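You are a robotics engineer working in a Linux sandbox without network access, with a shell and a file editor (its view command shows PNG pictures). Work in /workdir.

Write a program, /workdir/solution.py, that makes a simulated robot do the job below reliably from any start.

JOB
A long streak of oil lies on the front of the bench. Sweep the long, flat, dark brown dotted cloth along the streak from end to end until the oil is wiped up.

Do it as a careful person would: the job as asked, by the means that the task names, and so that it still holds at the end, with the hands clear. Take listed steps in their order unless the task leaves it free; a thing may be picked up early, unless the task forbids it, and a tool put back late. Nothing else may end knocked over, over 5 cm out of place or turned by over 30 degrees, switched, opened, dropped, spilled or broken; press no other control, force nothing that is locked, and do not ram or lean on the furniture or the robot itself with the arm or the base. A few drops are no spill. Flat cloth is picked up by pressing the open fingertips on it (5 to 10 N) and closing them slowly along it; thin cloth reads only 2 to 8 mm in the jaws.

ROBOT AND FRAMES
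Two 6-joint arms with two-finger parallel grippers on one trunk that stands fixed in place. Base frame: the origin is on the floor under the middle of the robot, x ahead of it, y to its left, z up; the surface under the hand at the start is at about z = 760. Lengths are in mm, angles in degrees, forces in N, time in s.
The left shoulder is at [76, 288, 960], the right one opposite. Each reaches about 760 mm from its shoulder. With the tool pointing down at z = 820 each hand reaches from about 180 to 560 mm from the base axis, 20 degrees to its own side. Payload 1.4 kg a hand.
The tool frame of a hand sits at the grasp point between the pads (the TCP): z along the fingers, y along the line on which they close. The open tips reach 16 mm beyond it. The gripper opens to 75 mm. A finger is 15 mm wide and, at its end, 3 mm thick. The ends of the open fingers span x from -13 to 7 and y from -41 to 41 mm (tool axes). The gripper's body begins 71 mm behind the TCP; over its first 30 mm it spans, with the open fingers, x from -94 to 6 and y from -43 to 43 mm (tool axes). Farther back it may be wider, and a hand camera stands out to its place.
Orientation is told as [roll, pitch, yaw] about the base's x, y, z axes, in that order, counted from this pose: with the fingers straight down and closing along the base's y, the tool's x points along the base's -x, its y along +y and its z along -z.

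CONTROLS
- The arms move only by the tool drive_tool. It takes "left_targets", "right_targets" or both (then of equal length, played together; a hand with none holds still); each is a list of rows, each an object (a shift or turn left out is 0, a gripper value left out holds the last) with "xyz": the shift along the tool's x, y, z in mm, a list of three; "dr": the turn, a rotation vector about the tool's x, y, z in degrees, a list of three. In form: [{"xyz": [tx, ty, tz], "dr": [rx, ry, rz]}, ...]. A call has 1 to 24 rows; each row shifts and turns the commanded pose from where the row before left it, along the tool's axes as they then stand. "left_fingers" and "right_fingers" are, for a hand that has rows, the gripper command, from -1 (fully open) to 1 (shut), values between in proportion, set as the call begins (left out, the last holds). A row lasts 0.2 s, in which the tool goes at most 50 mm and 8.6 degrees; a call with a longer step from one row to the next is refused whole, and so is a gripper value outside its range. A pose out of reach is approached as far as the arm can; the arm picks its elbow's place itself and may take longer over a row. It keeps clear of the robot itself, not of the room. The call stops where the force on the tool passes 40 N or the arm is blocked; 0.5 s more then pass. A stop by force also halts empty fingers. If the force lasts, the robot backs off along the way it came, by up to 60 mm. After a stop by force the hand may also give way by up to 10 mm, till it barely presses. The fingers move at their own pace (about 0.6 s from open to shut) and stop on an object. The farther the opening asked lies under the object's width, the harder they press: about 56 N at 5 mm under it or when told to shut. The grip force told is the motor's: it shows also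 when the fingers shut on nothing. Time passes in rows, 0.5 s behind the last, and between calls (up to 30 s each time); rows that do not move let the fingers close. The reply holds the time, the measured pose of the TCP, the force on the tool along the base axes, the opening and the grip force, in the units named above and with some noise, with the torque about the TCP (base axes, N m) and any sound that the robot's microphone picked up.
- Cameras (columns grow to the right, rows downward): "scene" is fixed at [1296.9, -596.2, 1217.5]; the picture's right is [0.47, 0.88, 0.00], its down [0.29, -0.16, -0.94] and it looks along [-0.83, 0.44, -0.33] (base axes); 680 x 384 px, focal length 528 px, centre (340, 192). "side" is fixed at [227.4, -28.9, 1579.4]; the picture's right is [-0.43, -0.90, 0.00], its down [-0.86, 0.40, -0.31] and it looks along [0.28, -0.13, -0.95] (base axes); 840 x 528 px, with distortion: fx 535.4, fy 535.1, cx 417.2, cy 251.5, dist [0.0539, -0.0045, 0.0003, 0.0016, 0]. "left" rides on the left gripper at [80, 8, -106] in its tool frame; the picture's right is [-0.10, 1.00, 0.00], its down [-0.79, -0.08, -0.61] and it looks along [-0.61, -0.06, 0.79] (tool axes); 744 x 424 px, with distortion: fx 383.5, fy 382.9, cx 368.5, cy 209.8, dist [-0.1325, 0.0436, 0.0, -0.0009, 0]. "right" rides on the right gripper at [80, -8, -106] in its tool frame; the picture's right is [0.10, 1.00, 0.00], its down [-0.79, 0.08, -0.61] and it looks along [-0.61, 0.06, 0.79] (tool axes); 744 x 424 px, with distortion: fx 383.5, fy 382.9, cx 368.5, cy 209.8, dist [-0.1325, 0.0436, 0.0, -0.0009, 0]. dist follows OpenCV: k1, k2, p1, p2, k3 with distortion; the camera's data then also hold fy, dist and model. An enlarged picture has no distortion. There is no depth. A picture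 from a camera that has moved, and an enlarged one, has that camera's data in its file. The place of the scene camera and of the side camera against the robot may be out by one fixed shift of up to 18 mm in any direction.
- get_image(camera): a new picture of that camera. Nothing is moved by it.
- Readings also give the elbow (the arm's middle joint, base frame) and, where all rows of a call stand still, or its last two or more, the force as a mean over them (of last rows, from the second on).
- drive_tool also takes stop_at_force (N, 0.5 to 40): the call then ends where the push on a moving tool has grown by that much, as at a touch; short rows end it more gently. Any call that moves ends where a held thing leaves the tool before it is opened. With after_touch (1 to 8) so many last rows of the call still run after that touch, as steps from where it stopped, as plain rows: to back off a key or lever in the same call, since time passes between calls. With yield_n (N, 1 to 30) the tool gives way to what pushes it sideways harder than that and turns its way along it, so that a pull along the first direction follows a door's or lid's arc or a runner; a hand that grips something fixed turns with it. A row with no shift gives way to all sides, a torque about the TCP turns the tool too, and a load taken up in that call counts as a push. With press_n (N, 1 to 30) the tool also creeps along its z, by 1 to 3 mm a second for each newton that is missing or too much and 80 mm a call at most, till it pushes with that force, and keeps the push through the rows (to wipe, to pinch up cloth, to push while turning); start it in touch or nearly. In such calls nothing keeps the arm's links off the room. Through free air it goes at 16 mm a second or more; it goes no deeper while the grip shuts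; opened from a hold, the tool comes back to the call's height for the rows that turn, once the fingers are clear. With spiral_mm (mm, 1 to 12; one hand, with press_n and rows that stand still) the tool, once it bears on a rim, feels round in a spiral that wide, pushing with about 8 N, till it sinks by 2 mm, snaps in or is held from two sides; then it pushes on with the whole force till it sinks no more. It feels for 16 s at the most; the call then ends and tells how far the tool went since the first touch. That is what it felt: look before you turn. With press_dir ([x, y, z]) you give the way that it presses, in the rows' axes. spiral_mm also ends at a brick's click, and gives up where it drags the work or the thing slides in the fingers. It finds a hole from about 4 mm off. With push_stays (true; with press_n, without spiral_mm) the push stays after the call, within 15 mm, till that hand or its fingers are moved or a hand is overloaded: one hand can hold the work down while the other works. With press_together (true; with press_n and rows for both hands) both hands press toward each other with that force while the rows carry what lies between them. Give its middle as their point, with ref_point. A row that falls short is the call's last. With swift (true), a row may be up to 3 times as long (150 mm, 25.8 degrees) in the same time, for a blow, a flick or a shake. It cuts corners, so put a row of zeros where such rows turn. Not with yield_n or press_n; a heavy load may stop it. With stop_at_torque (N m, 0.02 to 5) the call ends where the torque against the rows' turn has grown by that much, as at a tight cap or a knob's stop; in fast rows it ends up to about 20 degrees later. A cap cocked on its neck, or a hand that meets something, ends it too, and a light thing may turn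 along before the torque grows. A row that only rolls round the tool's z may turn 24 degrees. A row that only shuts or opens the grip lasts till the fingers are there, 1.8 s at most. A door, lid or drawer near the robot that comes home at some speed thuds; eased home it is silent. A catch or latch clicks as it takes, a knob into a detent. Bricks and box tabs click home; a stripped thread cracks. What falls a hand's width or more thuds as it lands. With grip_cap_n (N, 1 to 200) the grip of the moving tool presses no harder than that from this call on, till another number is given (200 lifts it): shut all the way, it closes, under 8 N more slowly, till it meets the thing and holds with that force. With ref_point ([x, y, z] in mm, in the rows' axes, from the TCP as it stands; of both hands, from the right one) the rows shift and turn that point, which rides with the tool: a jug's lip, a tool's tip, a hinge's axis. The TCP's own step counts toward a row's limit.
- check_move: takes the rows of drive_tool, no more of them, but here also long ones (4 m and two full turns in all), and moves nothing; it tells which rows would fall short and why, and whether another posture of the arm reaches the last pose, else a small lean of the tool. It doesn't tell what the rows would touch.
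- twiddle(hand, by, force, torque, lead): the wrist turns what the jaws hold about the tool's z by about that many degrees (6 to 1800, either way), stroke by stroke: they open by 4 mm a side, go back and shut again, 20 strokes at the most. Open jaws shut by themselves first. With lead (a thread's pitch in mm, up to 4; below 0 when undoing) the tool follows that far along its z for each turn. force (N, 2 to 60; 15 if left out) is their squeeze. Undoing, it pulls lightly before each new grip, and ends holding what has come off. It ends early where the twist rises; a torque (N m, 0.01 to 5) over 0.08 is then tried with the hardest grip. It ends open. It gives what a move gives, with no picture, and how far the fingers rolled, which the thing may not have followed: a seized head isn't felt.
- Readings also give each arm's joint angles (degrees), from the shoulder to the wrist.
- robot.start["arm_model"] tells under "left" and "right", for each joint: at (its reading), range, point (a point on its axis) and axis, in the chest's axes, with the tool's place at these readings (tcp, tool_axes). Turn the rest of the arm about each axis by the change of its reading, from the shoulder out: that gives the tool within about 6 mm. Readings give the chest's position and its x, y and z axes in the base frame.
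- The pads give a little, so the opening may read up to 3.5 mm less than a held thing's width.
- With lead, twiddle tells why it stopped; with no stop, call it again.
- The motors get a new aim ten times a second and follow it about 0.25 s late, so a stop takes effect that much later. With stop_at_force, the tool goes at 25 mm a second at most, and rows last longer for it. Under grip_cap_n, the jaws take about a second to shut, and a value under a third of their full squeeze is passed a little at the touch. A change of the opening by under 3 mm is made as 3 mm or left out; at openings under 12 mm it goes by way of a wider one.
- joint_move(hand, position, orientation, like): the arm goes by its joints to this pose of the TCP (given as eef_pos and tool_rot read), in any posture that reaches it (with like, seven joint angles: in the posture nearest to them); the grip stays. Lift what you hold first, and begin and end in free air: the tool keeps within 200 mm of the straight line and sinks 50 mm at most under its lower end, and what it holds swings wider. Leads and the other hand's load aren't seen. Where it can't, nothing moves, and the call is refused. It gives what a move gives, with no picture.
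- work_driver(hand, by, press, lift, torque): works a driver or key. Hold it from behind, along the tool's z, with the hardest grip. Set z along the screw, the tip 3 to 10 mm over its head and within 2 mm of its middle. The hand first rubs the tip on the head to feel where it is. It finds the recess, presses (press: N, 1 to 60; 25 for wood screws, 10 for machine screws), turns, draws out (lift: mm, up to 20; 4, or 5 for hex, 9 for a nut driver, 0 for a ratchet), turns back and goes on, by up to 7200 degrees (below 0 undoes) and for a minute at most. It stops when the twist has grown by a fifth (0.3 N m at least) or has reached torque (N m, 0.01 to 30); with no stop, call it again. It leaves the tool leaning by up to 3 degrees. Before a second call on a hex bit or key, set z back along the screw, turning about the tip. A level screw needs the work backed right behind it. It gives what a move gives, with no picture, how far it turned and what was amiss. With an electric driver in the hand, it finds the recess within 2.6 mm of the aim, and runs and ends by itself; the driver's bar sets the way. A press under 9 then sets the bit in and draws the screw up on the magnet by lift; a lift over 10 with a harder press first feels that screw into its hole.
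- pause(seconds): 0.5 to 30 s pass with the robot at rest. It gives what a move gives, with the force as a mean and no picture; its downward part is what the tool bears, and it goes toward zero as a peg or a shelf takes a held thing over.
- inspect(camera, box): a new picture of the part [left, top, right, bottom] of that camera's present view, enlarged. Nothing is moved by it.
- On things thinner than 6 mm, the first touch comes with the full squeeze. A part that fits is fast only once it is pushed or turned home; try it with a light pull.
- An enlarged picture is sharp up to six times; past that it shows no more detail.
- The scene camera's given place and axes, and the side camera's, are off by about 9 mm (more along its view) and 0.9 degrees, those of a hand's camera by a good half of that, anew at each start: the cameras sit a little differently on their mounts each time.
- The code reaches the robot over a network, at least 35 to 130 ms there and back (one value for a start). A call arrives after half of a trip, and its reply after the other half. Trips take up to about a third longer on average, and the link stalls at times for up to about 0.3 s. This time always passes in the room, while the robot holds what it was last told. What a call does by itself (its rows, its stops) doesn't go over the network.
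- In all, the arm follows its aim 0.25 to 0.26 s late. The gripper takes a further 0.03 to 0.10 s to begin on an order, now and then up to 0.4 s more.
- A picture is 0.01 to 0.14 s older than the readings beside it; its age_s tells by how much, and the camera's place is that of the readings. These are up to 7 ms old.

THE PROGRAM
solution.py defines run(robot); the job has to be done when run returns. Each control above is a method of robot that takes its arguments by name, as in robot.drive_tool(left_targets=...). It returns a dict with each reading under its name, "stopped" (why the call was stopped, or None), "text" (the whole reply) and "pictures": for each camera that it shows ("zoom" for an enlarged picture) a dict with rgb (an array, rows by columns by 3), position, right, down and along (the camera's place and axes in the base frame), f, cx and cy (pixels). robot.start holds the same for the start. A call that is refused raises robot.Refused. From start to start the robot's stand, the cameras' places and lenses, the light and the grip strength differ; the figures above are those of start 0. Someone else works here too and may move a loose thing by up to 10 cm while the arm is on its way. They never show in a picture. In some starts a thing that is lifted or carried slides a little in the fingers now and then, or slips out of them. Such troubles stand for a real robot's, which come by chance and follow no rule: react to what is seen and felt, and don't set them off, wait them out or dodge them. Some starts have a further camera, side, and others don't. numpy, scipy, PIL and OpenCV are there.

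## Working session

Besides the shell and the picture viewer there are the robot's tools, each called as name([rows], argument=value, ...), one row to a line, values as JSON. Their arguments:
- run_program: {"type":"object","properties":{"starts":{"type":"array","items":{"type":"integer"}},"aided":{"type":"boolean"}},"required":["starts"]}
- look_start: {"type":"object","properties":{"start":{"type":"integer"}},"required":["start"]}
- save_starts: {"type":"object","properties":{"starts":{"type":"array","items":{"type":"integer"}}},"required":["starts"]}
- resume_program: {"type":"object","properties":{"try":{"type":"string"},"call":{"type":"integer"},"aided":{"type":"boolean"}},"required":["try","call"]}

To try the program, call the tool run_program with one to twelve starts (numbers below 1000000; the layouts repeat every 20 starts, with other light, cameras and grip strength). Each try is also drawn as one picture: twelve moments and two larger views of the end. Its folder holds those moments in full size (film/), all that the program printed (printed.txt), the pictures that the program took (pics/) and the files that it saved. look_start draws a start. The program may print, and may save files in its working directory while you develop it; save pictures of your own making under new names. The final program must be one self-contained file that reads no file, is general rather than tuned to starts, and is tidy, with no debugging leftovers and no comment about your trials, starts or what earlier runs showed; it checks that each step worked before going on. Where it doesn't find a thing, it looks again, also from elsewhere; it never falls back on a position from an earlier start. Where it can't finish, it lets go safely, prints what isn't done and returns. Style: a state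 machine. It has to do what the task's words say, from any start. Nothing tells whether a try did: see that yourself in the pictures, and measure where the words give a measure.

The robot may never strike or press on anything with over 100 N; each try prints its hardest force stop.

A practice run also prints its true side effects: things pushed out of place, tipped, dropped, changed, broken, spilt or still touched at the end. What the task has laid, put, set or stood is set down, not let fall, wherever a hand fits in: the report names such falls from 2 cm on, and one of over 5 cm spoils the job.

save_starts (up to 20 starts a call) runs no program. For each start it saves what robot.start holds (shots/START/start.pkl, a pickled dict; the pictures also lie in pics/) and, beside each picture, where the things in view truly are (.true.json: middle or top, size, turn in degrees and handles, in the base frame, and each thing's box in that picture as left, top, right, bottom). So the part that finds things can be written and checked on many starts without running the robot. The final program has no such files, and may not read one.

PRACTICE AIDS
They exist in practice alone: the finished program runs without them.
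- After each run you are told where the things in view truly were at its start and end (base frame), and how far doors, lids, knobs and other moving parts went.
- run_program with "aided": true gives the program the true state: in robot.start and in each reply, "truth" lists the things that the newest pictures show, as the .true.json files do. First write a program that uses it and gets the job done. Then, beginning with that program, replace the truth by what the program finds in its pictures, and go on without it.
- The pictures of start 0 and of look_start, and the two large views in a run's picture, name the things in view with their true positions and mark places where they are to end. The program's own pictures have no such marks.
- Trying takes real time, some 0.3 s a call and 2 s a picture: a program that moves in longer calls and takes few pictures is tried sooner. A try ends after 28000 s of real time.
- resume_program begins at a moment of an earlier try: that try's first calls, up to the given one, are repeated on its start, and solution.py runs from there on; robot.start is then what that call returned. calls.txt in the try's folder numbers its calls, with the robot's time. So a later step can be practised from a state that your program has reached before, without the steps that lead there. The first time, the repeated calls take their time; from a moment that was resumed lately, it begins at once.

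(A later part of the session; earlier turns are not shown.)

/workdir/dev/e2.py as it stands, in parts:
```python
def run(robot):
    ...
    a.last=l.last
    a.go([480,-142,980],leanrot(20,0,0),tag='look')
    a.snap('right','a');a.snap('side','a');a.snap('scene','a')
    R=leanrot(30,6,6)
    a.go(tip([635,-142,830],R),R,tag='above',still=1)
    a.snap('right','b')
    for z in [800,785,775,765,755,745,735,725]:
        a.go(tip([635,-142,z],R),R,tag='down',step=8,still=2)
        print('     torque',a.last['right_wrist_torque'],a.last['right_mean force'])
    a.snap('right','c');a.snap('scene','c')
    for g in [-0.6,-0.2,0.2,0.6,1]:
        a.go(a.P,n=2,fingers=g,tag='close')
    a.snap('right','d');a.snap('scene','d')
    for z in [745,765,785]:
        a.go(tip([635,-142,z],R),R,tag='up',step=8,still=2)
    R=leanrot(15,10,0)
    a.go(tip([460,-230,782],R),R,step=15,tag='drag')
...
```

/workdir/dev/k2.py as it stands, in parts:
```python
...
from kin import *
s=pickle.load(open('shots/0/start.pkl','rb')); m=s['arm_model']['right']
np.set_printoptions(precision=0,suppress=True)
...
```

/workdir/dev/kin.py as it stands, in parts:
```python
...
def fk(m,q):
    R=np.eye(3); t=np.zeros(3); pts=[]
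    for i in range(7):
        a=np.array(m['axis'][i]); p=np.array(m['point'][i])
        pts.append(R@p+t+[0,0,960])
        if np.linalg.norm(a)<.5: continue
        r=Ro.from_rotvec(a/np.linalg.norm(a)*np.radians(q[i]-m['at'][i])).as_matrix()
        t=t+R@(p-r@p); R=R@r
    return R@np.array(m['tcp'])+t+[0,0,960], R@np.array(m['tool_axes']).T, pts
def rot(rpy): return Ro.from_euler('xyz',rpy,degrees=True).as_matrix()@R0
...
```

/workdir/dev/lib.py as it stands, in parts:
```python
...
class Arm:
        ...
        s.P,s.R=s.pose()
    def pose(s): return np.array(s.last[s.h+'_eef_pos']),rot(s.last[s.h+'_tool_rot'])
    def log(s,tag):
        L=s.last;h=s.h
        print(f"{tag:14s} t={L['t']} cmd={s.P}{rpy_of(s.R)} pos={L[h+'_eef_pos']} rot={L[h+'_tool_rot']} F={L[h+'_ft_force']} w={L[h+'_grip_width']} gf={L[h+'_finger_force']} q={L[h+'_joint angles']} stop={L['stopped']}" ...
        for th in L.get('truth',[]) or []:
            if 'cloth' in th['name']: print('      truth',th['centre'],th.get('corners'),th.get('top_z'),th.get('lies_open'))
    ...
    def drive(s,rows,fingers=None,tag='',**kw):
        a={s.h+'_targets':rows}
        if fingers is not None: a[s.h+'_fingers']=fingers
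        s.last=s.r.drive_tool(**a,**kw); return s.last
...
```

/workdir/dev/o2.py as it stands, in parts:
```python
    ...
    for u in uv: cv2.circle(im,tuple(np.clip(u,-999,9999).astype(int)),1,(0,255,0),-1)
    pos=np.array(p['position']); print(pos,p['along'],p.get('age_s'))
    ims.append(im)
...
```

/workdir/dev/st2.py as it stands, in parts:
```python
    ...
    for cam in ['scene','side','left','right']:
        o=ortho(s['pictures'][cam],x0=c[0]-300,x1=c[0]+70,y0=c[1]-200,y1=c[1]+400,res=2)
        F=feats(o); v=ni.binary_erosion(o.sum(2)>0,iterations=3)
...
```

View /workdir/dev/o.png

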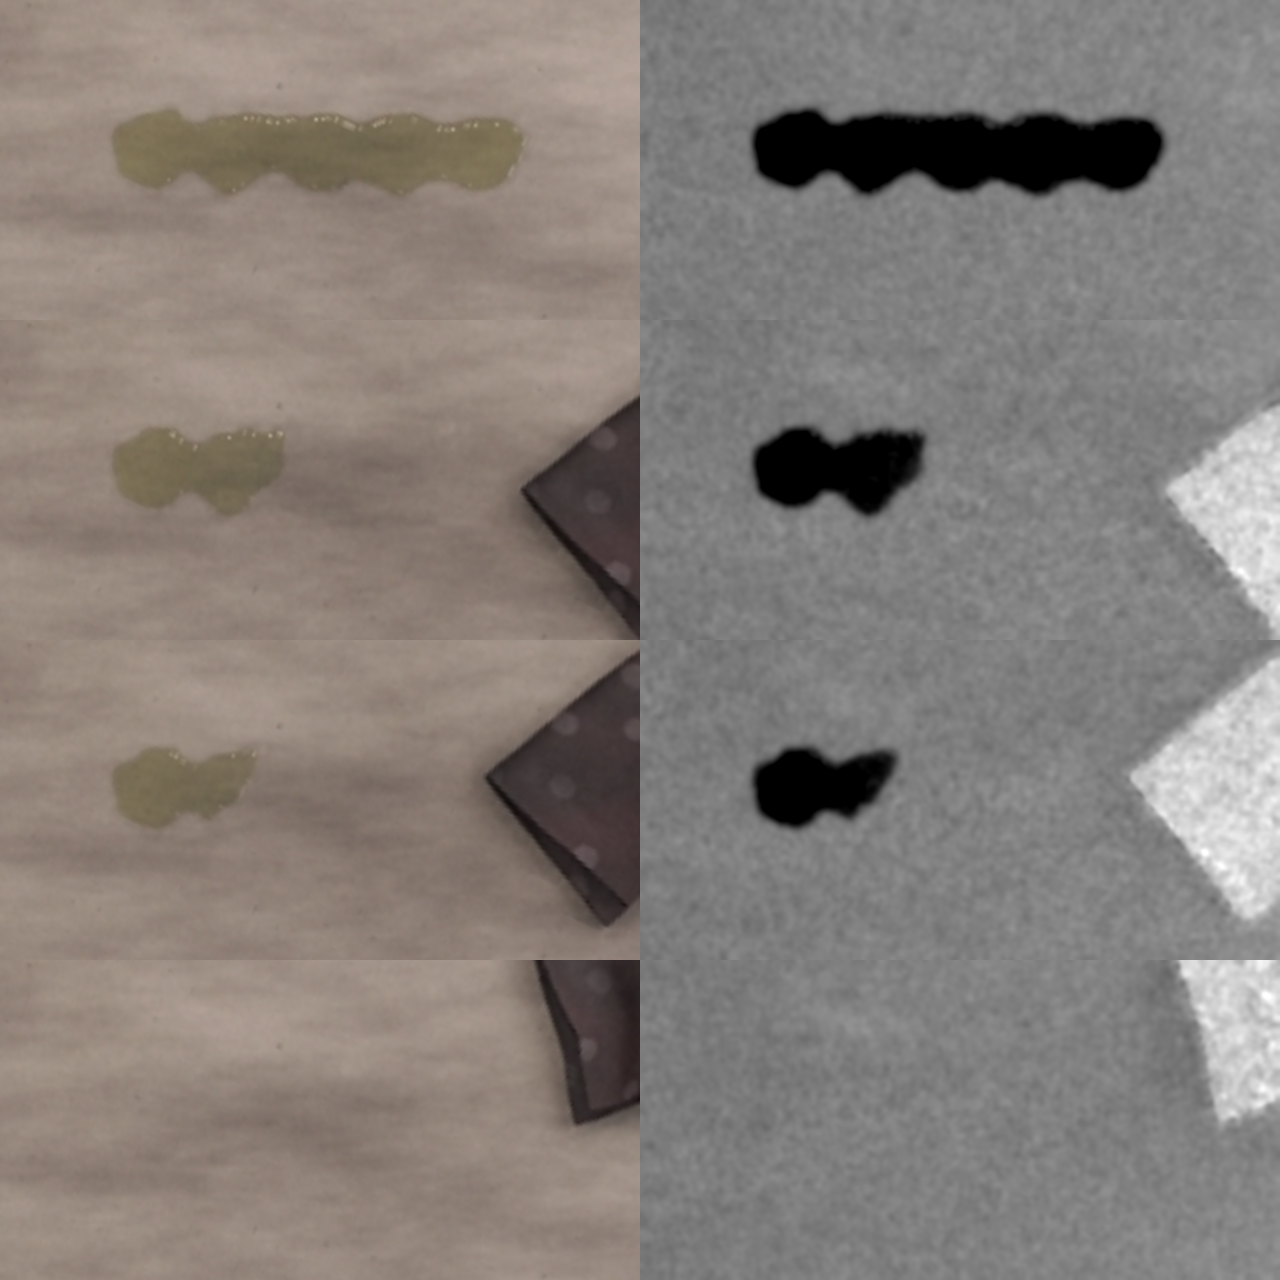

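```bash
cd /workdir; cat > dev/main.py <<'E'
"""Wipe the streak of oil off the bench with the dark brown dotted cloth.

One hand (the wiper) pinches the cloth in its middle, draws it to one end of
the streak and sweeps it from end to end and back under a light push. The other
hand (the watcher) looks whether oil is left. Then the cloth is laid back.
Lengths are in mm, angles in degrees and forces in N, all in the base frame.
"""
from enum import Enum, auto

import cv2
import numpy as np
from scipy import ndimage
from scipy.optimize import least_squares
from scipy.spatial.transform import Rotation

BENCH_Z = 760.0
CLOTH_Z = BENCH_Z + 6.0

# The part of the bench's plane onto which pictures are mapped.
CELL = 2.0
GRID = np.stack(np.meshgrid(np.arange(240, 860, CELL), np.arange(-560, 560, CELL), indexing="ij"), -1)

TIP_AHEAD = 16.0            # from the TCP to the fingertips
HALF_OPENING = 38.0         # from the TCP to each open fingertip
TOOL_DOWN = np.diag([-1.0, 1.0, -1.0])
MOST_LEAN = 42              # any more brings the hand camera too near the bench
LEAST_ELBOW = 45.0          # a straighter arm cannot feel or follow well
EASY_REACH = 600.0          # from the arm's own axis, with a moderate lean
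FAST, SWEEP, SLOW = 35.0, 16.0, 8.0     # mm a row
FAR_LOOK, NEAR_LOOK = 380.0, 260.0      # from the hand camera to what it looks at

PINCH_PUSH, WIPE_PUSH = 6.0, 2.5
EDGE_MARGIN = 30.0          # from a pinching fingertip to the cloth's edge
RUN_UP, OVERRUN = 150.0, 30.0           # the pinch's way before and beyond the streak
LEAST_ROUNDS, MOST_ROUNDS = 2, 7        # a round is a stroke there and one back
MOST_PINCHES, MOST_APPROACHES = 8, 16


def distance(a, b):
    return float(np.linalg.norm(np.subtract(a, b)))


def unit(vector):
    return vector / np.linalg.norm(vector)


def direction(heading):
    return np.array([np.cos(np.radians(heading)), np.sin(np.radians(heading))])


def heading_of(vector):
    return float(np.degrees(np.arctan2(vector[1], vector[0])))


def orientation(lean, heading, yaw):
    """The tool's axes: fingers down and turned by yaw, then leaning out toward heading."""
    hinge = np.radians(lean) * np.append(direction(heading - 90), 0)
    return (Rotation.from_rotvec(hinge) * Rotation.from_euler("z", yaw, degrees=True)).as_matrix() @ TOOL_DOWN


def turn_between(start, end):
    """The rotation vector (radians, base axes) that takes one set of axes to another."""
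    return Rotation.from_matrix(end @ start.T).as_rotvec()


def turned(axes, turn):
    return Rotation.from_rotvec(turn).as_matrix() @ axes


# ---------------------------------------------------------------- seeing

def grid_pixels(picture, height):
    """The pixel of each grid cell at that height, and whether it lies in the picture."""
    rows, columns = picture["rgb"].shape[:2]
    rays = np.dstack([GRID, np.full(GRID.shape[:2], height)]) - picture["position"]
    depth = np.maximum(rays @ picture["along"], 1.0)
    x, y = rays @ picture["right"] / depth, rays @ picture["down"] / depth
    r2 = x * x + y * y
    in_lens = r2 < (0.8 * columns / picture["f"]) ** 2
    k1, k2, p1, p2, k3 = np.zeros(5) if picture.get("dist") is None else picture["dist"]
    gain = 1 + r2 * (k1 + r2 * (k2 + r2 * k3))
    u = picture["cx"] + picture["f"] * (x * gain + 2 * p1 * x * y + p2 * (r2 + 2 * x * x))
    v = picture["cy"] + (picture.get("fy") or picture["f"]) * (y * gain + 2 * p2 * x * y + p1 * (r2 + 2 * y * y))
    seen = in_lens & (u >= 0) & (u <= columns - 1) & (v >= 0) & (v <= rows - 1)
    return np.where(seen[..., None], np.dstack([u, v]), 0).astype(np.float32), seen


def grown(mask, by):
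    return ndimage.distance_transform_edt(~mask) * CELL <= by


def blobs(mask, least_area):
    labels, _ = ndimage.label(mask)
    large = np.flatnonzero(np.bincount(labels.ravel()) * CELL ** 2 >= least_area)
    return [labels == label for label in large if label]


class Patch:
    """A region of the bench's plane, with its long axis pointing to the robot's left."""

    def __init__(self, mask):
        self.mask = mask
        points = GRID[mask]
        self.area = len(points) * CELL ** 2
        self.centre = points.mean(0)
        axis = np.linalg.eigh(np.cov(points.T))[1][:, 1]
        self.axis = axis if axis[1] >= 0 else -axis
        self.length = float(np.ptp(points @ self.axis))


class View:
    """A picture mapped onto a level plane, its cells sorted by their colour against the bare bench's."""

    def __init__(self, picture, height=BENCH_Z, bench_tone=None):
        pixels, seen = grid_pixels(picture, height)
        smooth = cv2.GaussianBlur(picture["rgb"].astype(np.float32), (0, 0), 1.2)
        log = np.log(cv2.remap(smooth, pixels, None, cv2.INTER_LINEAR) + 2)
        tone = np.dstack([log[..., 1], log[..., 0] - log[..., 1], log[..., 2] - log[..., 1]])
        if bench_tone is None:
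            tones = tone[seen] if seen.any() else tone[0]
            bench_tone = np.median(tones[tones[:, 0] > np.percentile(tones[:, 0], 80) - 0.5], 0)
        self.bench_tone = bench_tone
        light, red, blue = np.moveaxis(tone - bench_tone, -1, 0)

        self.cloth = seen & (light < -0.3) & (red > 0.02) & (red < 0.26) & (blue > 0.03)
        plain = seen & (np.abs(light) < 0.65) & (np.abs(red) < 0.07)
        self.bare = plain & (blue > -0.05) & (blue < 0.1)
        # Oil is yellower than the bare bench right around it, whatever the sheen there.
        weight = self.bare.astype(np.float32)
        around = ndimage.uniform_filter(blue * weight, 41) / (ndimage.uniform_filter(weight, 41) + 1e-3)
        self.oil = plain & (blue - around < -0.055)
        self.light = light

    def surround(self, mask):
        """The share of bare bench around a region."""
        return self.bare[grown(mask, 16) & ~grown(mask, 6)].mean()

    def find_cloth(self):
        solid = ndimage.binary_closing(ndimage.binary_opening(self.cloth, iterations=2), iterations=4)
        found = [ndimage.binary_fill_holes(mask) for mask in blobs(solid, 5000)]
        found = [Patch(mask) for mask in found if self.surround(mask) > 0.35]
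        return max((patch for patch in found if patch.area < 70000),
                   key=lambda patch: patch.area * self.surround(patch.mask) ** 2, default=None)

    def find_oil(self):
        solid = ndimage.binary_closing(ndimage.binary_opening(self.oil), iterations=5)
        found = [Patch(mask) for mask in blobs(solid, 1000)
                 if self.surround(mask) > 0.6 and np.percentile(self.light[mask], 25) < -0.05]
        return max((patch for patch in found if patch.length ** 2 > 2 * patch.area),
                   key=lambda patch: patch.area, default=None)

    def shows(self, patch):
        """Whether the bench is in plain view where the patch was."""
        return (self.bare | self.oil)[patch.mask].mean() > 0.9

    def oil_near(self, patch):
        """The points on and around the patch where oil lies."""
        spots = blobs(self.oil & grown(patch.mask, 40), 20)
        return GRID[np.any(spots, 0)] if spots else np.empty((0, 2))

    def cloth_at(self, spot):
        return self.cloth[np.linalg.norm(GRID - spot, axis=-1) < 12].mean() > 0.6


# ---------------------------------------------------------------- moving

class Hand:
    """One arm, steered by the point between its fingertips.

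    The joints are soft, so the commanded pose (aim, aim_axes) is kept apart from
    the measured one (tip, axes): aiming below the bench is what makes the push.
    """

    def __init__(self, robot, name):
        self.robot, self.name = robot, name
        self.side = 1 if name == "left" else -1
        self.model = robot.start["arm_model"][name]
        self.chest = np.array(robot.start["chest position"])
        self.base = (self.chest + self.model["point"][0])[:2]
        self.read(robot.start)
        self.aim, self.aim_axes = self.tip, self.axes

        # The camera's place and the middle of its free view, clear of the fingers, in the tool's axes.
        picture = robot.start["pictures"][name]
        self.eye = self.axes.T @ (picture["position"] - self.tip)
        top_ray = self.axes.T @ (picture["along"] - picture["down"] * picture["cy"] / picture["f"])
        self.sight = unit(unit(top_ray * [1, 0, 1]) + unit(-self.eye * [1, 0, 1]))

    def read(self, reply):
        self.axes = Rotation.from_euler("xyz", reply[self.name + "_tool_rot"], degrees=True).as_matrix() @ TOOL_DOWN
        self.tip = np.array(reply[self.name + "_eef_pos"]) + TIP_AHEAD * self.axes[:, 2]
        self.opening = reply[self.name + "_grip_width"]
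        self.push = (reply.get(self.name + "_mean force") or reply[self.name + "_ft_force"])[2]

    @property
    def holds(self):
        return 1.5 < self.opening < 35

    def pose_at(self, angles):
        """The fingertips' place and the tool's axes at these joint angles."""
        model = self.model
        tcp, axes = np.array(model["tcp"]), np.array(model["tool_axes"]).T
        for joint in reversed(range(len(angles))):
            change = np.radians(angles[joint] - model["at"][joint])
            turn = cv2.Rodrigues(change * np.array(model["axis"][joint]))[0]
            tcp, axes = model["point"][joint] + turn @ (tcp - model["point"][joint]), turn @ axes
        return self.chest + tcp + TIP_AHEAD * axes[:, 2], axes

    def reaches(self, tip, axes):
        """Whether the arm takes this pose with room to spare in each joint."""
        low, high = np.array(self.model["range"], float).T
        low, high = np.minimum(low + 4, high - 1), np.maximum(high - 4, low + 1)
        low[3] = LEAST_ELBOW

        def miss(angles):
            at, at_axes = self.pose_at(angles)
            return np.append(at - tip, 200 * turn_between(axes, at_axes))

        guess = np.clip(self.model["at"], low, high)
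        return least_squares(miss, guess, bounds=(low, high), ftol=1e-3, max_nfev=30).cost < 1

    def leaning(self, tip, heading, yaw, least):
        """The most upright axes in which the fingertips reach that point, or None."""
        options = (orientation(lean, heading, yaw) for lean in range(least, MOST_LEAN + 1, 2))
        return next((axes for axes in options if self.reaches(tip, axes)), None)

    def drive(self, rows, fingers=None):
        """Play the rows. False if they were cut short; the aim is then the measured pose."""
        for first in range(0, len(rows), 24):
            order = {self.name + "_targets": rows[first:first + 24]}
            if fingers is not None:
                order[self.name + "_fingers"] = fingers
            reply = self.robot.drive_tool(**order)
            self.read(reply)
            if reply["stopped"]:
                self.aim, self.aim_axes = self.tip, self.axes
                return False
        return True

    def follow(self, poses, pace, rest=0):
        """Lead the aim in straight lines through the poses, then stand still for rest rows."""
        rows = []
        for tip, axes in poses:
            start, start_axes = self.aim, self.aim_axes
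            shift, turn = np.subtract(tip, start), turn_between(start_axes, axes)
            count = int(max(np.linalg.norm(shift) / pace, np.degrees(np.linalg.norm(turn)) / (pace / 6))) + 1
            for step in range(1, count + 1):
                at, at_axes = start + shift * step / count, turned(start_axes, turn * step / count)
                tcp_shift = at - self.aim - TIP_AHEAD * (at_axes - self.aim_axes)[:, 2]
                rows.append({"xyz": (self.aim_axes.T @ tcp_shift).tolist(),
                             "dr": np.degrees(self.aim_axes.T @ turn / count).tolist()})
                self.aim, self.aim_axes = at, at_axes
        return self.drive(rows + [{"xyz": [0, 0, 0]}] * rest)

    def fly(self, tip, axes):
        """Go to a pose in free air, and correct once if the arm ends up well off it."""
        for _ in range(2):
            if not self.follow([(tip, axes)], FAST, rest=1):
                return False
            if distance(self.tip, tip) < 20 and np.linalg.norm(turn_between(self.axes, axes)) < 0.1:
                return True
            self.aim, self.aim_axes = self.tip, self.axes
        return False

    def set_fingers(self, steps):
        return all(self.drive([{"xyz": [0, 0, 0]}] * 2, fingers) for fingers in steps)

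    def press(self, spot, axes, push):
        """Lower the fingertips onto the spot till they push that hard, holding place and lean as the wrist gives."""
        if not self.follow([([*spot, BENCH_Z + 45], axes), ([*spot, BENCH_Z + 22], axes)], SLOW, rest=3):
            return False
        friction = self.push
        while self.aim[2] > BENCH_Z - 60:
            aim = self.aim + [*np.clip(0.5 * (spot - self.tip[:2]), -6, 6), -7]
            aim_axes = turned(self.aim_axes, 0.5 * turn_between(self.axes, axes))
            if not self.follow([(aim, aim_axes)], SLOW, rest=3):
                return False
            if self.push - friction >= push and self.tip[2] < BENCH_Z + 25:
                return True
        return False

    def let_go(self):
        """Open the fingers where they are, which spreads the pinched fold, and rise clear of the cloth."""
        self.set_fingers([0.3, -0.3, -1] if self.holds else [-1])
        if self.tip[2] < BENCH_Z + 90:
            back = 40 * unit(self.base - self.tip[:2])
            self.follow([([*self.tip[:2], BENCH_Z + 30], self.axes),
                         ([*(self.tip[:2] + back), BENCH_Z + 110], self.axes)], SWEEP)

    def park(self):
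        home = np.array([300, 340 * self.side, BENCH_Z + 190])
        return distance(self.tip, home) < 20 or self.fly(home, orientation(0, 0, 0))

    def look(self, height=BENCH_Z, bench_tone=None):
        return View(self.robot.get_image(camera=self.name)["pictures"][self.name], height, bench_tone)

    def look_at(self, spot, height, reach, heading=0.0, least_lean=14):
        """A view of the spot from that far away, or None if the arm cannot get there."""
        for lean in range(least_lean, MOST_LEAN + 1, 2):
            axes = orientation(lean, heading, heading)
            tip = np.array([*spot, height]) - axes @ (reach * self.sight + self.eye)
            if self.reaches(tip, axes):
                return self.look(height) if self.fly(tip, axes) else None
        return None


def plan_pinch(hand, cloth):
    """Where to pinch the cloth: near its middle, both fingertips well on it and level.

    Gives the spot, the heading and the tool's axes; the axes are None if it is out of reach.
    """
    outward = heading_of(cloth.centre - hand.base)
    heading = float(np.clip(heading_of(cloth.axis) - 90, outward - 25, outward + 25))
    inside = ndimage.distance_transform_edt(cloth.mask) * CELL
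    finger = HALF_OPENING / CELL * direction(heading + 90)
    margin = np.min([ndimage.shift(inside, side * finger, order=0) for side in (-1, 0, 1)], 0)
    spots = GRID[cloth.mask & (margin >= min(EDGE_MARGIN, 0.8 * margin.max()))]
    stretch = np.maximum(np.linalg.norm(spots - hand.base, axis=1) - EASY_REACH, 0)
    spot = spots[np.argmin((stretch / 15) ** 2 + (np.linalg.norm(spots - cloth.centre, axis=1) / 25) ** 2)]
    return spot, heading, hand.leaning([*spot, BENCH_Z + 15], heading, heading, 20)


# ---------------------------------------------------------------- the job

class State(Enum):
    SURVEY = auto()
    FIND_OIL = auto()
    FIND_CLOTH = auto()
    APPROACH = auto()
    PINCH = auto()
    CARRY = auto()
    SWEEP = auto()
    CHECK = auto()
    RECOVER = auto()
    PUT_BACK = auto()
    VERIFY = auto()
    GIVE_UP = auto()
    DONE = auto()


class Job:
    """The state machine: each state's method does one step, checks it and names the next state."""

    def __init__(self, robot):
        self.robot = robot
        self.wiper, self.watcher = Hand(robot, "right"), Hand(robot, "left")
        self.fixed_cameras = [name for name in ("side", "scene") if name in robot.start["pictures"]]
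        self.streak_seen = {}       # the streak as each hand's camera saw it before the wiping
        self.streak_centre = self.streak_axis = self.streak_length = None
        self.cloth = self.cloth_hint = self.cloth_home = None
        self.pinch_plan = self.bench_tone = None
        self.grip_yaw = 0.0         # the tool's yaw at which the held cloth lies along the streak
        self.bias = np.zeros(2)     # the strokes' shift toward oil that was missed
        self.rounds = self.pinches = self.approaches = 0
        self.wiped = False
        self.trouble = None

    def run(self):
        state = State.SURVEY
        while state is not State.DONE:
            try:
                state = getattr(self, state.name.lower())()
            except self.robot.Refused as refusal:
                state = State.DONE if state is State.GIVE_UP else self.fail(f"a call was refused ({refusal})")

    # Helpers of the states

    def fail(self, trouble):
        self.trouble = trouble
        return State.GIVE_UP

    def from_fixed_cameras(self, find, height):
        views = (View(self.robot.get_image(camera=name)["pictures"][name], height) for name in self.fixed_cameras)
        return [patch for patch in map(find, views) if patch is not None]

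    def places_to_look(self, hand, find, height, hint):
        if hint is not None:
            yield hint
        hand.park()
        for patch in self.from_fixed_cameras(find, height):
            yield patch.centre
        for y in (150 * hand.side, -50 * hand.side):
            for x in (420, 540, 660):
                yield np.array([x, y])

    def search(self, hand, find, height, hint):
        """Look about with the hand's camera till the thing lies in the middle of its free view."""
        for spot in self.places_to_look(hand, find, height, hint):
            for _ in range(3):
                view = hand.look_at(spot, height, FAR_LOOK)
                patch = view and find(view)
                if patch is None:
                    break
                if distance(patch.centre, spot) < 35:
                    return patch
                spot = patch.centre
        return None

    def oil_left(self, hand):
        """Where the hand's camera still sees oil, from the streak's middle; None if it has no view of the streak."""
        streak = self.streak_seen.get(hand.name)
        view = streak and hand.look_at(streak.centre, BENCH_Z, FAR_LOOK)
        if view is None or not view.shows(streak):
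            return None
        return view.oil_near(streak) - streak.centre

    def stroke_ends(self, aside=0.0):
        """The ends of a stroke along the streak. At the first, on the wiper's side, the cloth is off the streak."""
        along = -self.wiper.side * self.streak_axis
        middle = self.streak_centre + self.bias + aside * direction(heading_of(self.streak_axis) - 90)
        half = self.streak_length / 2
        return middle - (half + RUN_UP) * along, middle + (half + OVERRUN) * along

    def wiping_axes(self, spot):
        outward = heading_of(spot - self.wiper.base)
        return self.wiper.leaning([*spot, BENCH_Z], outward, self.grip_yaw, 22)

    def stroke(self, start, end, offset):
        """The poses from start to end, as far as the arm reaches, with the aim offset from them."""
        poses = [(np.append(spot, 0) + offset, self.wiping_axes(spot)) for spot in np.linspace(start, end, 6)]
        return [pose for pose in poses if pose[1] is not None]

    def drag_to(self, spot, axes):
        """Ease the push and draw the cloth over the bench; True if it is still in the fingers there."""
        hand = self.wiper
        eased = ([*hand.tip[:2], BENCH_Z + 20], hand.axes)
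        return hand.follow([eased, ([*spot, BENCH_Z + 25], axes)], SWEEP) and hand.holds

    # States

    def survey(self):
        """Clear the view, see roughly where the cloth is and give the wiping to the nearer hand."""
        if not (self.wiper.park() and self.watcher.park()):
            return self.fail("the hands could not be moved aside")
        found = self.from_fixed_cameras(View.find_cloth, CLOTH_Z)
        if found:
            self.cloth_hint = found[0].centre
            self.wiper, self.watcher = sorted((self.wiper, self.watcher),
                                              key=lambda hand: distance(hand.base, self.cloth_hint))
        return State.FIND_OIL

    def find_oil(self):
        """Measure the streak with all cameras, since each of them is a little off."""
        fixed = self.from_fixed_cameras(View.find_oil, BENCH_Z)
        hint = fixed[0].centre if fixed else None
        for hand in (self.watcher, self.wiper):
            streak = self.search(hand, View.find_oil, BENCH_Z, hint)
            if streak is not None:
                self.streak_seen[hand.name], hint = streak, streak.centre
            if hand is self.watcher and not hand.park():
                return self.fail("the other hand could not be moved aside")
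        if not self.streak_seen:
            return self.fail("the streak of oil was not found")
        found = [*self.streak_seen.values(), *(patch for patch in fixed if distance(patch.centre, hint) < 80)]
        self.streak_centre = np.median([patch.centre for patch in found], 0)
        self.streak_axis = unit(np.median([patch.axis for patch in found], 0))
        self.streak_length = max(patch.length for patch in self.streak_seen.values())
        return State.FIND_CLOTH

    def find_cloth(self):
        self.cloth = self.search(self.wiper, View.find_cloth, CLOTH_Z, self.cloth_hint)
        return State.APPROACH if self.cloth else self.fail("the cloth was not found")

    def approach(self):
        """Hover before the cloth and make sure that it still lies where it was seen."""
        self.approaches += 1
        if self.approaches > MOST_APPROACHES or self.pinches >= MOST_PINCHES:
            return self.fail("the cloth could not be got into the fingers and kept there")
        self.cloth_hint = self.cloth.centre
        _, heading, axes = plan_pinch(self.wiper, self.cloth)
        if axes is None:
            if plan_pinch(self.watcher, self.cloth)[2] is None or not self.wiper.park():
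                return self.fail("the cloth lies out of reach")
            self.wiper, self.watcher = self.watcher, self.wiper
            return State.FIND_CLOTH
        view = self.wiper.look_at(self.cloth.centre, CLOTH_Z, NEAR_LOOK, heading, 24)
        cloth = view and view.find_cloth()
        if cloth is None:
            return State.FIND_CLOTH
        self.cloth_hint = cloth.centre
        if distance(cloth.centre, self.cloth.centre) > 35 or cloth.area < 0.6 * self.cloth.area:
            return State.FIND_CLOTH
        self.cloth, self.bench_tone = cloth, view.bench_tone
        self.pinch_plan = plan_pinch(self.wiper, cloth)
        return State.APPROACH if self.pinch_plan[2] is None else State.PINCH

    def pinch(self):
        """Press the open fingertips on the cloth and close them slowly."""
        hand = self.wiper
        spot, heading, axes = self.pinch_plan
        self.pinches += 1
        if not (hand.press(spot, axes, PINCH_PUSH)
                and hand.look(hand.tip[2], self.bench_tone).cloth_at(hand.tip[:2])
                and hand.set_fingers([-0.6, -0.2, 0.2, 0.6, 1])
                and hand.holds):
            return State.RECOVER
        if self.cloth_home is None:
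            self.cloth_home = spot, heading
        askew = (heading_of(self.streak_axis) - heading_of(self.cloth.axis) + 90) % 180 - 90
        self.grip_yaw = heading + float(np.clip(askew, -30, 30))
        return State.CARRY

    def carry(self):
        """Bring the cloth to the near end of the streak."""
        start, end = self.stroke_ends()
        axes = self.wiping_axes(start)
        if axes is None or self.wiping_axes(end - OVERRUN * unit(end - start)) is None:
            return self.fail("the streak lies out of reach")
        return State.SWEEP if self.drag_to(start, axes) else State.RECOVER

    def sweep(self):
        """One round: along the whole streak and back, under a light push."""
        hand = self.wiper
        start, _ = self.stroke_ends()
        axes = self.wiping_axes(start)
        if axes is None:
            return self.fail("the rest of the oil lies out of reach")
        if not (hand.press(start, axes, WIPE_PUSH) and hand.holds):
            return State.RECOVER
        offset = hand.aim - np.append(start, 0)
        aside = 12.0 * (self.rounds % 2)
        there, back = self.stroke_ends(aside), self.stroke_ends(-aside)[::-1]
        for ends in (there, back):
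            if not (hand.follow(self.stroke(*ends, offset), SWEEP) and hand.holds):
                return State.RECOVER
        self.rounds += 1
        return State.SWEEP if self.rounds < LEAST_ROUNDS else State.CHECK

    def check(self):
        """Let the other hand look at the streak; aim the next round at what is left."""
        left = self.oil_left(self.watcher)
        if not self.watcher.park():
            return self.fail("the other hand could not be moved aside")
        if left is None or len(left) == 0 or self.rounds >= MOST_ROUNDS:
            self.wiped = left is not None and len(left) == 0
            return State.PUT_BACK
        self.aim_at(left)
        return State.SWEEP

    def aim_at(self, left):
        across = direction(heading_of(self.streak_axis) - 90)
        self.bias = across * float(np.clip(self.bias @ across + 1.5 * left.mean(0) @ across, -45, 45))

    def recover(self):
        """The cloth is not, or no longer, in the fingers: rise and find it anew."""
        self.cloth_hint = self.wiper.tip[:2]
        self.wiper.let_go()
        return State.FIND_CLOTH

    def put_back(self):
        """Lay the cloth down a little short of where it lay, clear of what is behind that place."""
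        hand = self.wiper
        spot, heading = self.cloth_home
        spot = spot - 25 * direction(heading)
        axes = hand.leaning([*spot, BENCH_Z + 15], heading, heading, 20)
        if axes is not None and self.drag_to(spot, axes):
            hand.press(spot, axes, WIPE_PUSH)
        self.cloth_hint = hand.tip[:2]
        hand.let_go()
        return State.VERIFY

    def verify(self):
        """Look at the streak once more, with the hand that is now free, and withdraw."""
        left = self.oil_left(self.wiper)
        if left is not None:
            self.wiped = len(left) == 0
        if self.wiped:
            self.wiper.park()
            print("Done: the oil is wiped up and the cloth lies on the bench.")
            return State.DONE
        if self.rounds >= MOST_ROUNDS:
            return self.fail("the bench was not seen clean after the last round")
        if left is not None:
            self.aim_at(left)
        return State.FIND_CLOTH

    def give_up(self):
        print(f"Not done: the oil is not known to be wiped up, because {self.trouble}.")
        for hand in (self.watcher, self.wiper):
            hand.let_go()
            hand.park()
        return State.DONE


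def run(robot):
    Job(robot).run()
E
cat > dev/wrap.py <<'E'


# ---- development wrapper (not part of the final program)
import pickle as _pk
np.set_printoptions(precision=1, suppress=True, linewidth=200)
_LOG = open('log.txt', 'w')
def _p(*a): print(*a, file=_LOG, flush=True)
class _Spy:
    def __init__(s, robot): s._r = robot; s.n = 0; s.state = ''; s.job = None
    def __getattr__(s, k): return getattr(s._r, k)
    def _truth(s, r):
        for th in r.get('truth') or []:
            if 'cloth' in th['name']: return f" TRUE {th['centre']} top {th['top_z']} open {th['lies_open']}"
        return ''
    def drive_tool(s, **k):
        r = s._r.drive_tool(**k); s.n += 1
        h = 'left' if 'left_targets' in k else 'right'
        hand = [x for x in (s.job.wiper, s.job.watcher) if x.name == h][0]
        R = Rotation.from_euler('xyz', r[h + '_tool_rot'], degrees=True).as_matrix() @ TOOL_DOWN
        tip = np.array(r[h + '_eef_pos']) + 16 * R[:, 2]
        cam = tip + R @ hand.eye
        _p(f"{s.n:3d} {r['t']:6.1f} {s.state:10s} {h[0]} n={len(k[h+'_targets']):2d} aim={hand.aim}{Rotation.from_matrix(hand.aim_axes@TOOL_DOWN).as_euler('xyz',degrees=True)} tip={tip} rot={r[h+'_tool_rot']} camh={cam[2]-760:.0f} F={r.get(h+'_mean force') or r[h+'_ft_force']} w={r[h+'_grip_width']} g={r[h+'_finger_force']:.0f} el={r[h+'_joint angles'][3]}" + s._truth(r) + (f" STOP {r['stopped']}" if r['stopped'] else ''))
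        if r['stopped']: print(s.n, s.state, 'STOP', r['stopped'])
        return r
    def get_image(s, camera):
        r = s._r.get_image(camera=camera); s.n += 1
        p = dict(r['pictures'][camera]); p['truth'] = r.get('truth'); p['state'] = s.state
        for h in ('left', 'right'):
            for k in ('_eef_pos', '_tool_rot'): p[h + k] = r.get(h + k)
        _pk.dump(p, open(f'snap_{s.n:03d}{s.state}_{camera}.pkl', 'wb'))
        _p(f"{s.n:3d} image {camera}" + s._truth(r))
        return r
def run(robot):
    spy = _Spy(robot); job = Job(spy); spy.job = job; trail = []
    for st in State:
        if st is State.DONE: continue
        def wrap(f, name):
            def g():
                spy.state = name; nxt = f(); trail.append(name)
                if name == 'find_oil': print('streak', job.streak_centre, job.streak_axis * 100, job.streak_length, {k: v.centre for k, v in job.streak_seen.items()})
                if name in ('find_cloth', 'approach') and job.cloth: _p(name, job.cloth.centre, job.cloth.area, job.pinch_plan and job.pinch_plan[:2])
                if name == 'pinch': print('pinch', job.pinch_plan[0], 'cloth', job.cloth.centre, 'w', job.wiper.opening, '->', nxt.name)
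                return nxt
            return g
        setattr(job, st.name.lower(), wrap(getattr(job, st.name.lower()), st.name.lower()))
    _hook(job, spy)
    job.run()
    print(' '.join(trail))
def _hook(job, spy): pass
E
cat > dev/t1.py <<'E'
import sys,time; sys.path.insert(0,'dev')
from main import *; import pickle, json
np.set_printoptions(precision=0,suppress=True,linewidth=200)
models=set(); E={}
for i in range(40):
    s=pickle.load(open(f'shots/{i}/start.pkl','rb'))
    c=np.array(json.load(open(f'shots/{i}/pics/000_scene.true.json'))['things'][0]['centre'][:2])
    out=f'{i:2d}'
    for cam,p in s['pictures'].items():
        models.add(p.get('model'))
        a=View(p).find_oil(); b=View(p,CLOTH_Z).find_cloth()
        out+=f" |{cam[:2]} o "+(f"{a.centre-c-[-200,142]}{a.length:.0f}" if a else '--')+" c "+(f"{b.centre-c}{b.area/1000:.0f}" if b else '--')
    print(out)
print(models)
class R: start=s
t=time.time(); h=Hand(R,'right'); print(h.eye,h.sight*100,h.base); print(h.leaning([645,-92,775],6,6,20)*100,time.time()-t)
E
python3 dev/t1.py
```

```text
 0 |sc o [12.  4.]202 c [10. 10.]29 |ri o [-7. 10.]201 c [-11. -38.]18 |le o [-0. 35.]136 c [-12.  97.]7 |si o [  4. -38.]126 c [ 7. -3.]26
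 1 |sc o [ 1. 19.]208 c [ -5. 100.]10 |ri o [-17.  -1.]202 c [-10. -43.]16 |le o [-6.  0.]201 c [-23. -94.]6 |si o [12.  0.]200 c [14. 22.]21
 2 |sc o [ 27. -42.]182 c [ 4. 27.]18 |ri o [-6.  6.]196 c [ 21. -22.]23 |le o [-5. -8.]194 c -- |si o [ -9. -23.]154 c [-8. -4.]26
 3 |sc o [-16.  32.]208 c [-12.  38.]27 |ri o [ 6. 11.]208 c [  2. -37.]19 |le o [ 8. -2.]200 c -- |si o [8. 1.]202 c [ 3. 60.]15
 4 |sc o [ -3. -21.]206 c [ -4. -20.]25 |ri o [14. 51.]138 c [9. 1.]26 |le o [ 7. 33.]101 c [  42. -179.]5 |si o [  6. -52.]149 c [  9. -21.]27
 5 |sc o [ 20. -42.]192 c [ 10. -31.]25 |ri o [-7.  6.]201 c [ 33. -27.]17 |le o [-5.  2.]202 c -- |si o [-12. -42.]120 c [-9. -6.]26
 6 |sc o [-14. -16.]203 c [-11.  -9.]29 |ri o [-12.   1.]196 c [-12. -11.]21 |le o [-2. 34.]156 c [-11. 113.]10 |si o [  6. -26.]144 c [10. 16.]21
 7 |sc o [-17. -15.]204 c [ -8. -53.]22 |ri o [28. 13.]216 c [ 32. -32.]27 |le o [ -2. -10.]204 c -- |si o [ -7. -46.]128 c [ -7. -10.]25
 8 |sc o [-8. 14.]200 c [ -2. -41.]18 |ri o [ 2. 41.]119 c [-13. -21.]26 |le o [-2. 42.]100 c -- |si o [ 6. -2.]204 c [10.  7.]24
 9 |sc o [ 10. -22.]200 c [ 20. -91.]15 |ri o [-24.   9.]204 c [-27. -20.]18 |le o [2. 8.]201 c [ -4. 125.]5 |si o [ 14. -37.]136 c [18.  9.]23
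10 |sc o [-1. -1.]204 c [-5.  7.]22 |ri o [-7. 33.]156 c [-26. -11.]20 |le o [ -9. -68.]134 c -- |si o [  6. -43.]115 c [11. -2.]27
11 |sc o [ -7. -27.]190 c [-17.   4.]22 |ri o [-2.  8.]204 c [  7. -20.]21 |le o [-5.  1.]198 c [-25. 104.]5 |si o [ 10. -10.]200 c [ 3. 35.]17
12 |sc o [-12. -11.]158 c [-6. 10.]33 |ri o [  5. -14.]196 c [-5. -8.]22 |le o [-1. 15.]154 c [-9. 74.]8 |si o [ 1. -0.]204 c [ 3. -5.]27
13 |sc o [-54.  17.]209 c [-42.  20.]32 |ri o [ 6. 10.]204 c [ 26. -33.]21 |le o [-6. 28.]144 c [-16.  96.]8 |si o [-11.  10.]204 c [-6. 19.]23
14 |sc o [-19.  33.]208 c [-13.  23.]27 |ri o [-22.   5.]196 c [ 10. -28.]17 |le o [  5. -27.]210 c [ 9. 72.]7 |si o [  9. -25.]120 c [12. 14.]25
15 |sc o [1. 8.]202 c [ 2. 10.]27 |ri o [-9. 10.]208 c [-14. -37.]16 |le o [-3. 10.]196 c [-22. 115.]5 |si o [ -3. -48.]110 c [-2. -2.]24
16 |sc o [-21. -17.]199 c [-23.  -3.]27 |ri o [ -6. -15.]198 c [ -5. -34.]22 |le o [16. -3.]209 c [ 15. 117.]5 |si o [ 10. -55.]116 c [ 14. -21.]26
17 |sc o [-23.  -9.]206 c [-13. -16.]27 |ri o [-5. 38.]161 c [  2. -12.]23 |le o [-16.  61.]134 c [-45. 133.]6 |si o [ 14. -11.]200 c [16.  6.]23
18 |sc o [  6. -15.]199 c [  4. -25.]26 |ri o [24. 23.]217 c [ 23. -35.]21 |le o [-10.   6.]185 c [-18.  78.]12 |si o [ -8. -41.]122 c [-15.  52.]15
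19 |sc o [-22.  16.]202 c [-20.  21.]30 |ri o [22. 25.]208 c [34. -3.]25 |le o [ 15. -14.]208 c [28. 94.]5 |si o [  3. -12.]152 c [ 1. 33.]22
20 |sc o [ -3. -68.]73 c [-7. 33.]22 |ri o [-13.  45.]118 c [-23.  -7.]24 |le o [ 5. 18.]160 c [-5. 80.]10 |si o [10. -0.]202 c [ 5. 36.]19
21 |sc o [-21.  26.]202 c [-18.  46.]25 |ri o [-4.  1.]198 c [ -0. -33.]17 |le o [-2.  5.]160 c [-14.  62.]9 |si o [ 3. 14.]192 c [-1. 85.]13
22 |sc o [ 23. -58.]180 c [ 4. 16.]17 |ri o [-1.  1.]197 c [10. -5.]24 |le o [-1. 18.]143 c [-4. 81.]7 |si o [ 4. -7.]204 c [ 8. -9.]27
23 |sc o [21. 21.]210 c [37. 27.]30 |ri o [ 7. 10.]208 c [  7. -56.]15 |le o [-1. -3.]209 c -- |si o [ 5. -5.]204 c [ 7. -9.]26
24 |sc o [-8. -6.]208 c [-17.  27.]20 |ri o [ 6. 39.]188 c [ 2. 16.]13 |le o [1. 3.]143 c [ 1. 65.]8 |si o [-12.  -9.]190 c [-12.  24.]21
25 |sc o [-1.  8.]204 c [-5. 32.]23 |ri o [-13.   2.]196 c [ 16. -22.]18 |le o [-10.   7.]196 c -- |si o [9. 4.]204 c [13. -1.]26
26 |sc o [ 8. -6.]198 c [-2. 28.]21 |ri o [-12.   6.]194 c [ -5. -27.]21 |le o [ 4. 39.]142 c [  1. 110.]9 |si o [ 12. -26.]147 c [15. 10.]26
27 |sc o [-8. 13.]196 c [-10.  23.]29 |ri o [21.  4.]207 c [ 27. -44.]23 |le o [ -1. -12.]202 c [-8. 85.]6 |si o [-10. -50.]116 c [-16.  28.]17
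28 |sc o [-22.  -7.]202 c [-16. -43.]22 |ri o [10. 31.]130 c [ -8. -21.]24 |le o [ 5. 26.]120 c [ 7. 83.]7 |si o [-7. -3.]204 c [-3. -7.]27
29 |sc o [-13.   2.]192 c [-15.  44.]27 |ri o [-19.   4.]204 c [-20. -37.]15 |le o [ 7. 22.]153 c [ 3. 94.]10 |si o [ -1. -15.]142 c [ 1. 25.]23
30 |sc o [-4. -1.]196 c [-12.  36.]22 |ri o [-8. 11.]195 c [-27. -17.]18 |le o [  5. -13.]160 c [ 6. 45.]9 |si o [23.  6.]204 c [24.  3.]27
31 |sc o [-31.  -7.]208 c [ -9. -83.]18 |ri o [-5.  6.]200 c [ 14. -30.]20 |le o [-8.  5.]198 c [-26. -75.]7 |si o [  3. -54.]116 c [  4. -18.]26
32 |sc o [-23.   1.]204 c [-19.   1.]29 |ri o [-14.  -8.]196 c [-20. -10.]25 |le o [  1. -11.]203 c -- |si o [-10.  -6.]202 c [-11.  29.]20
33 |sc o [-2. 13.]204 c [-9. 31.]24 |ri o [-1. -0.]200 c [ 31. -59.]17 |le o [-2. 22.]160 c [-7. 87.]10 |si o [-3.  8.]200 c [-3.  7.]26
34 |sc o [4. 6.]204 c [-2.  2.]22 |ri o [-17.  -3.]197 c [  7. -37.]17 |le o [ -1. -22.]209 c [ 2. 86.]6 |si o [  1. -31.]110 c [ 3. 21.]23
35 |sc o [8. 1.]198 c [  7. -48.]18 |ri o [-6. 21.]201 c [-13. -11.]20 |le o [-3.  6.]200 c -- |si o [ -6. -30.]130 c [-4.  8.]25
36 |sc o [  8. -11.]198 c [-5. 18.]21 |ri o [ -5. -66.]90 c [-15.   2.]20 |le o [12. -5.]207 c -- |si o [  1. -28.]166 c [  4. -14.]26
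37 |sc o [-1. -6.]202 c [-6. -7.]22 |ri o [  3. -47.]84 c [-1. 14.]23 |le o [-4. 32.]196 c [-28.  92.]12 |si o [-0. -3.]206 c [ 6. -9.]27
38 |sc o [-36. -11.]198 c [-33. -53.]19 |ri o [27. 31.]216 c [ 34. -20.]26 |le o [ 9. -5.]201 c -- |si o [ 0. -6.]190 c [3. 1.]25
39 |sc o [45. 27.]188 c [19. 49.]17 |ri o [13. 10.]210 c [ 25. -20.]25 |le o [14. -0.]159 c [24. 65.]10 |si o [ 5. 14.]172 c [ 21. -68.]12
{None, 'radial'}
[  79.   -9. -123.] [-36.   0.  93.] [  60. -300.]Traceback (most recent call last):
  File "/workdir/dev/t1.py", line 16, in <module>
    t=time.time(); h=Hand(R,'right'); print(h.eye,h.sight*100,h.base); print(h.leaning([645,-92,775],6,6,20)*100,time.time()-t)
                                                                             ~~~~~~~~~~~~~~~~~~~~~~~~~~~~~~~^~~~
TypeError: unsupported operand type(s) for *: 'NoneType' and 'int'
```

```bash
cd /workdir; cat > dev/t2.py <<'E'
import sys,time; sys.path.insert(0,'dev')
from main import *; import pickle, json, main
np.set_printoptions(precision=1,suppress=True,linewidth=200)
s=pickle.load(open(f'shots/39/start.pkl','rb'))
class R: start=s
h=Hand(R,'right'); print(h.pose_at(h.model['at']),h.tip,h.model['range'],h.model['at'])
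ls=main.least_squares
def spy(*a,**k):
    r=ls(*a,**k); print(r.x,round(r.cost,2),r.nfev,r.status); return r
main.least_squares=spy
print(h.leaning([645,-92,775],6,6,28))
E
python3 dev/t2.py
```

```text
(array([ 307. , -128.1,  977.9]), array([[-1., -0.,  0.],
       [-0.,  1.,  0.],
       [-0.,  0., -1.]])) [ 306.9 -128.3  977.8] [[-148.0, 173.0], [-88.0, 118.0], [0.0, 0.0], [2.0, 175.0], [-88.0, 88.0], [2.0, 178.0], [-118.0, 118.0]] [30.32, 14.24, 0.0, 85.36, 80.09, 89.53, 30.13]
[20.6 65.8  1.  50.2 32.  96.7 12.8] 235.56 30 0
[20.8 66.4  1.  49.5 31.6 97.2 12.7] 123.88 30 0
[21.  65.7  1.  51.1 29.5 97.7 12.6] 71.53 30 0
[21.1 65.3 -1.  52.3 27.6 98.3 12.5] 30.67 30 0
[21.3 64.3  1.  55.  24.6 98.9 12.4] 13.7 30 0
[21.5 62.8  1.  58.8 20.6 99.4 12.3] 8.76 30 0
[21.6 61.2  1.  62.9 16.3 99.9 12.1] 7.15 30 0
[ 21.8  60.1  -1.   66.1  12.6 100.4  12. ] 4.29 30 0
None
```

```bash
cd /workdir; python3 - <<'E'
s=open('dev/main.py').read()
old=s[s.index('        low, high = np.array(self.model["range"], float).T'):s.index('    def leaning(')]
new='''        low, high = (np.array(self.model["range"], float) + [4, -4]).T
        low[3] = LEAST_ELBOW
        moving = low < high
        angles = np.array(self.model["at"], float)

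        def miss(values):
            angles[moving] = values
            at, at_axes = self.pose_at(angles)
            return np.append(at - tip, 200 * turn_between(axes, at_axes))

        guess = np.clip(angles, low, high)[moving]
        return least_squares(miss, guess, bounds=(low[moving], high[moving]), ftol=1e-3, max_nfev=40).cost < 1

'''
open('dev/main.py','w').write(s.replace(old,new))
E
python3 dev/t2.py; cat > dev/t3.py <<'E'
import sys,time; sys.path.insert(0,'dev')
from main import *; import pickle, json, main
np.set_printoptions(precision=0,suppress=True,linewidth=200)
def lean(a): return None if a is None else round(np.degrees(np.arccos(-a[2,2])))
for i in [0,4,18,39]:
  s=pickle.load(open(f'shots/{i}/start.pkl','rb'))
  class R: start=s
  for name,sg in (('right',1),('left',-1)):
    h=Hand(R,name); t=time.time()
    print(i,name,[lean(h.leaning([x,y*sg,775],6*sg,6*sg,20)) for x,y in [(645,-142),(645,-92),(600,-92),(640,-40),(680,-92)]],[lean(h.leaning([x,y*sg,760],heading_of(np.array([x,y*sg])-h.base),0,22)) for x,y in [(410,-250),(460,-250),(460,0),(460,180),(500,200)]],round(time.time()-t,1))
    h.fly=lambda tip,axes:(print('   ',tip,lean(axes),end=''),False)[1]
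    for sp in [(410,0),(460,50),(460,-50),(660,-142),(660,-92),(660,50)]: h.look_at(np.array(sp)*[1,sg],760,FAR_LOOK)
    h.look_at(np.array([660,-92*sg]),766,NEAR_LOOK,6*sg,24); print()
E
python3 dev/t3.py; cat dev/main.py dev/wrap.py > solution.py
```

```text
(array([ 307. , -128.1,  977.9]), array([[-1., -0.,  0.],
       [-0.,  1.,  0.],
       [-0.,  0., -1.]])) [ 306.9 -128.3  977.8] [[-148.0, 173.0], [-88.0, 118.0], [0.0, 0.0], [2.0, 175.0], [-88.0, 88.0], [2.0, 178.0], [-118.0, 118.0]] [30.32, 14.24, 0.0, 85.36, 80.09, 89.53, 30.13]
[20.6 68.4 45.  35.5 96.7 12.7] 151.11 10 2
[20.8 68.5 45.  34.6 97.3 12.7] 73.25 10 2
[21.  68.6 45.  33.7 97.8 12.6] 23.37 11 2
[21.1 68.7 45.  32.8 98.4 12.6] 1.26 13 2
[21.3 66.9 49.5 28.7 98.9 12.5] 0.0 12 1
[[-0.8 -0.1  0.6]
 [-0.1  1.   0.1]
 [-0.6 -0.  -0.8]]
0 right [32, 36, 26, 40, None] [22, 22, 22, 32, 42] 0.7
    [299.   8. 971.] 14    [342.  58. 967.] 16    [349. -42. 971.] 14    [ 521. -134.  954.] 22    [514. -84. 949.] 24    [484.  58. 921.] 34    [591. -91. 865.] 28
0 left [32, 36, 26, 40, None] [22, 22, 22, 32, 42] 0.7
    [298.  -9. 972.] 14    [341. -59. 968.] 16    [348.  41. 972.] 14    [520. 133. 954.] 22    [513.  83. 949.] 24    [483. -59. 921.] 34    [591.  91. 866.] 28
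4 right [32, 36, 26, 40, None] [22, 22, 22, 32, 42] 0.7
    [297.   7. 973.] 14    [340.  57. 969.] 16    [347. -43. 973.] 14    [ 519. -135.  955.] 22    [512. -85. 950.] 24    [481.  57. 921.] 34    [590. -92. 867.] 28
4 left [32, 36, 26, 40, None] [22, 22, 22, 32, 42] 0.7
    [298.  -8. 972.] 14    [341. -58. 968.] 16    [348.  42. 972.] 14    [520. 134. 954.] 22    [513.  84. 949.] 24    [482. -58. 921.] 34    [590.  91. 866.] 28
18 right [32, 36, 26, 40, None] [22, 22, 22, 32, 42] 0.7
    [299.   7. 971.] 14    [342.  57. 967.] 16    [349. -43. 971.] 14    [ 521. -135.  954.] 22    [514. -85. 949.] 24    [484.  57. 920.] 34    [592. -92. 865.] 28
18 left [32, 36, 26, 40, None] [22, 22, 22, 32, 42] 0.7
    [298.  -8. 972.] 14    [341. -58. 968.] 16    [348.  42. 972.] 14    [520. 134. 955.] 22    [513.  84. 950.] 24    [482. -58. 921.] 34    [590.  91. 866.] 28
39 right [32, 36, 26, 40, None] [22, 22, 22, 32, 42] 0.7
    [299.   9. 972.] 14    [342.  59. 968.] 16    [349. -41. 972.] 14    [ 521. -133.  954.] 22    [514. -83. 949.] 24    [483.  59. 921.] 34    [591. -91. 866.] 28
39 left [32, 36, 26, 40, None] [22, 22, 22, 32, 42] 0.7
    [299.  -8. 972.] 14    [341. -58. 968.] 16    [349.  42. 972.] 14    [520. 134. 954.] 22    [513.  84. 949.] 24    [483. -58. 921.] 34    [591.  91. 866.] 28
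```

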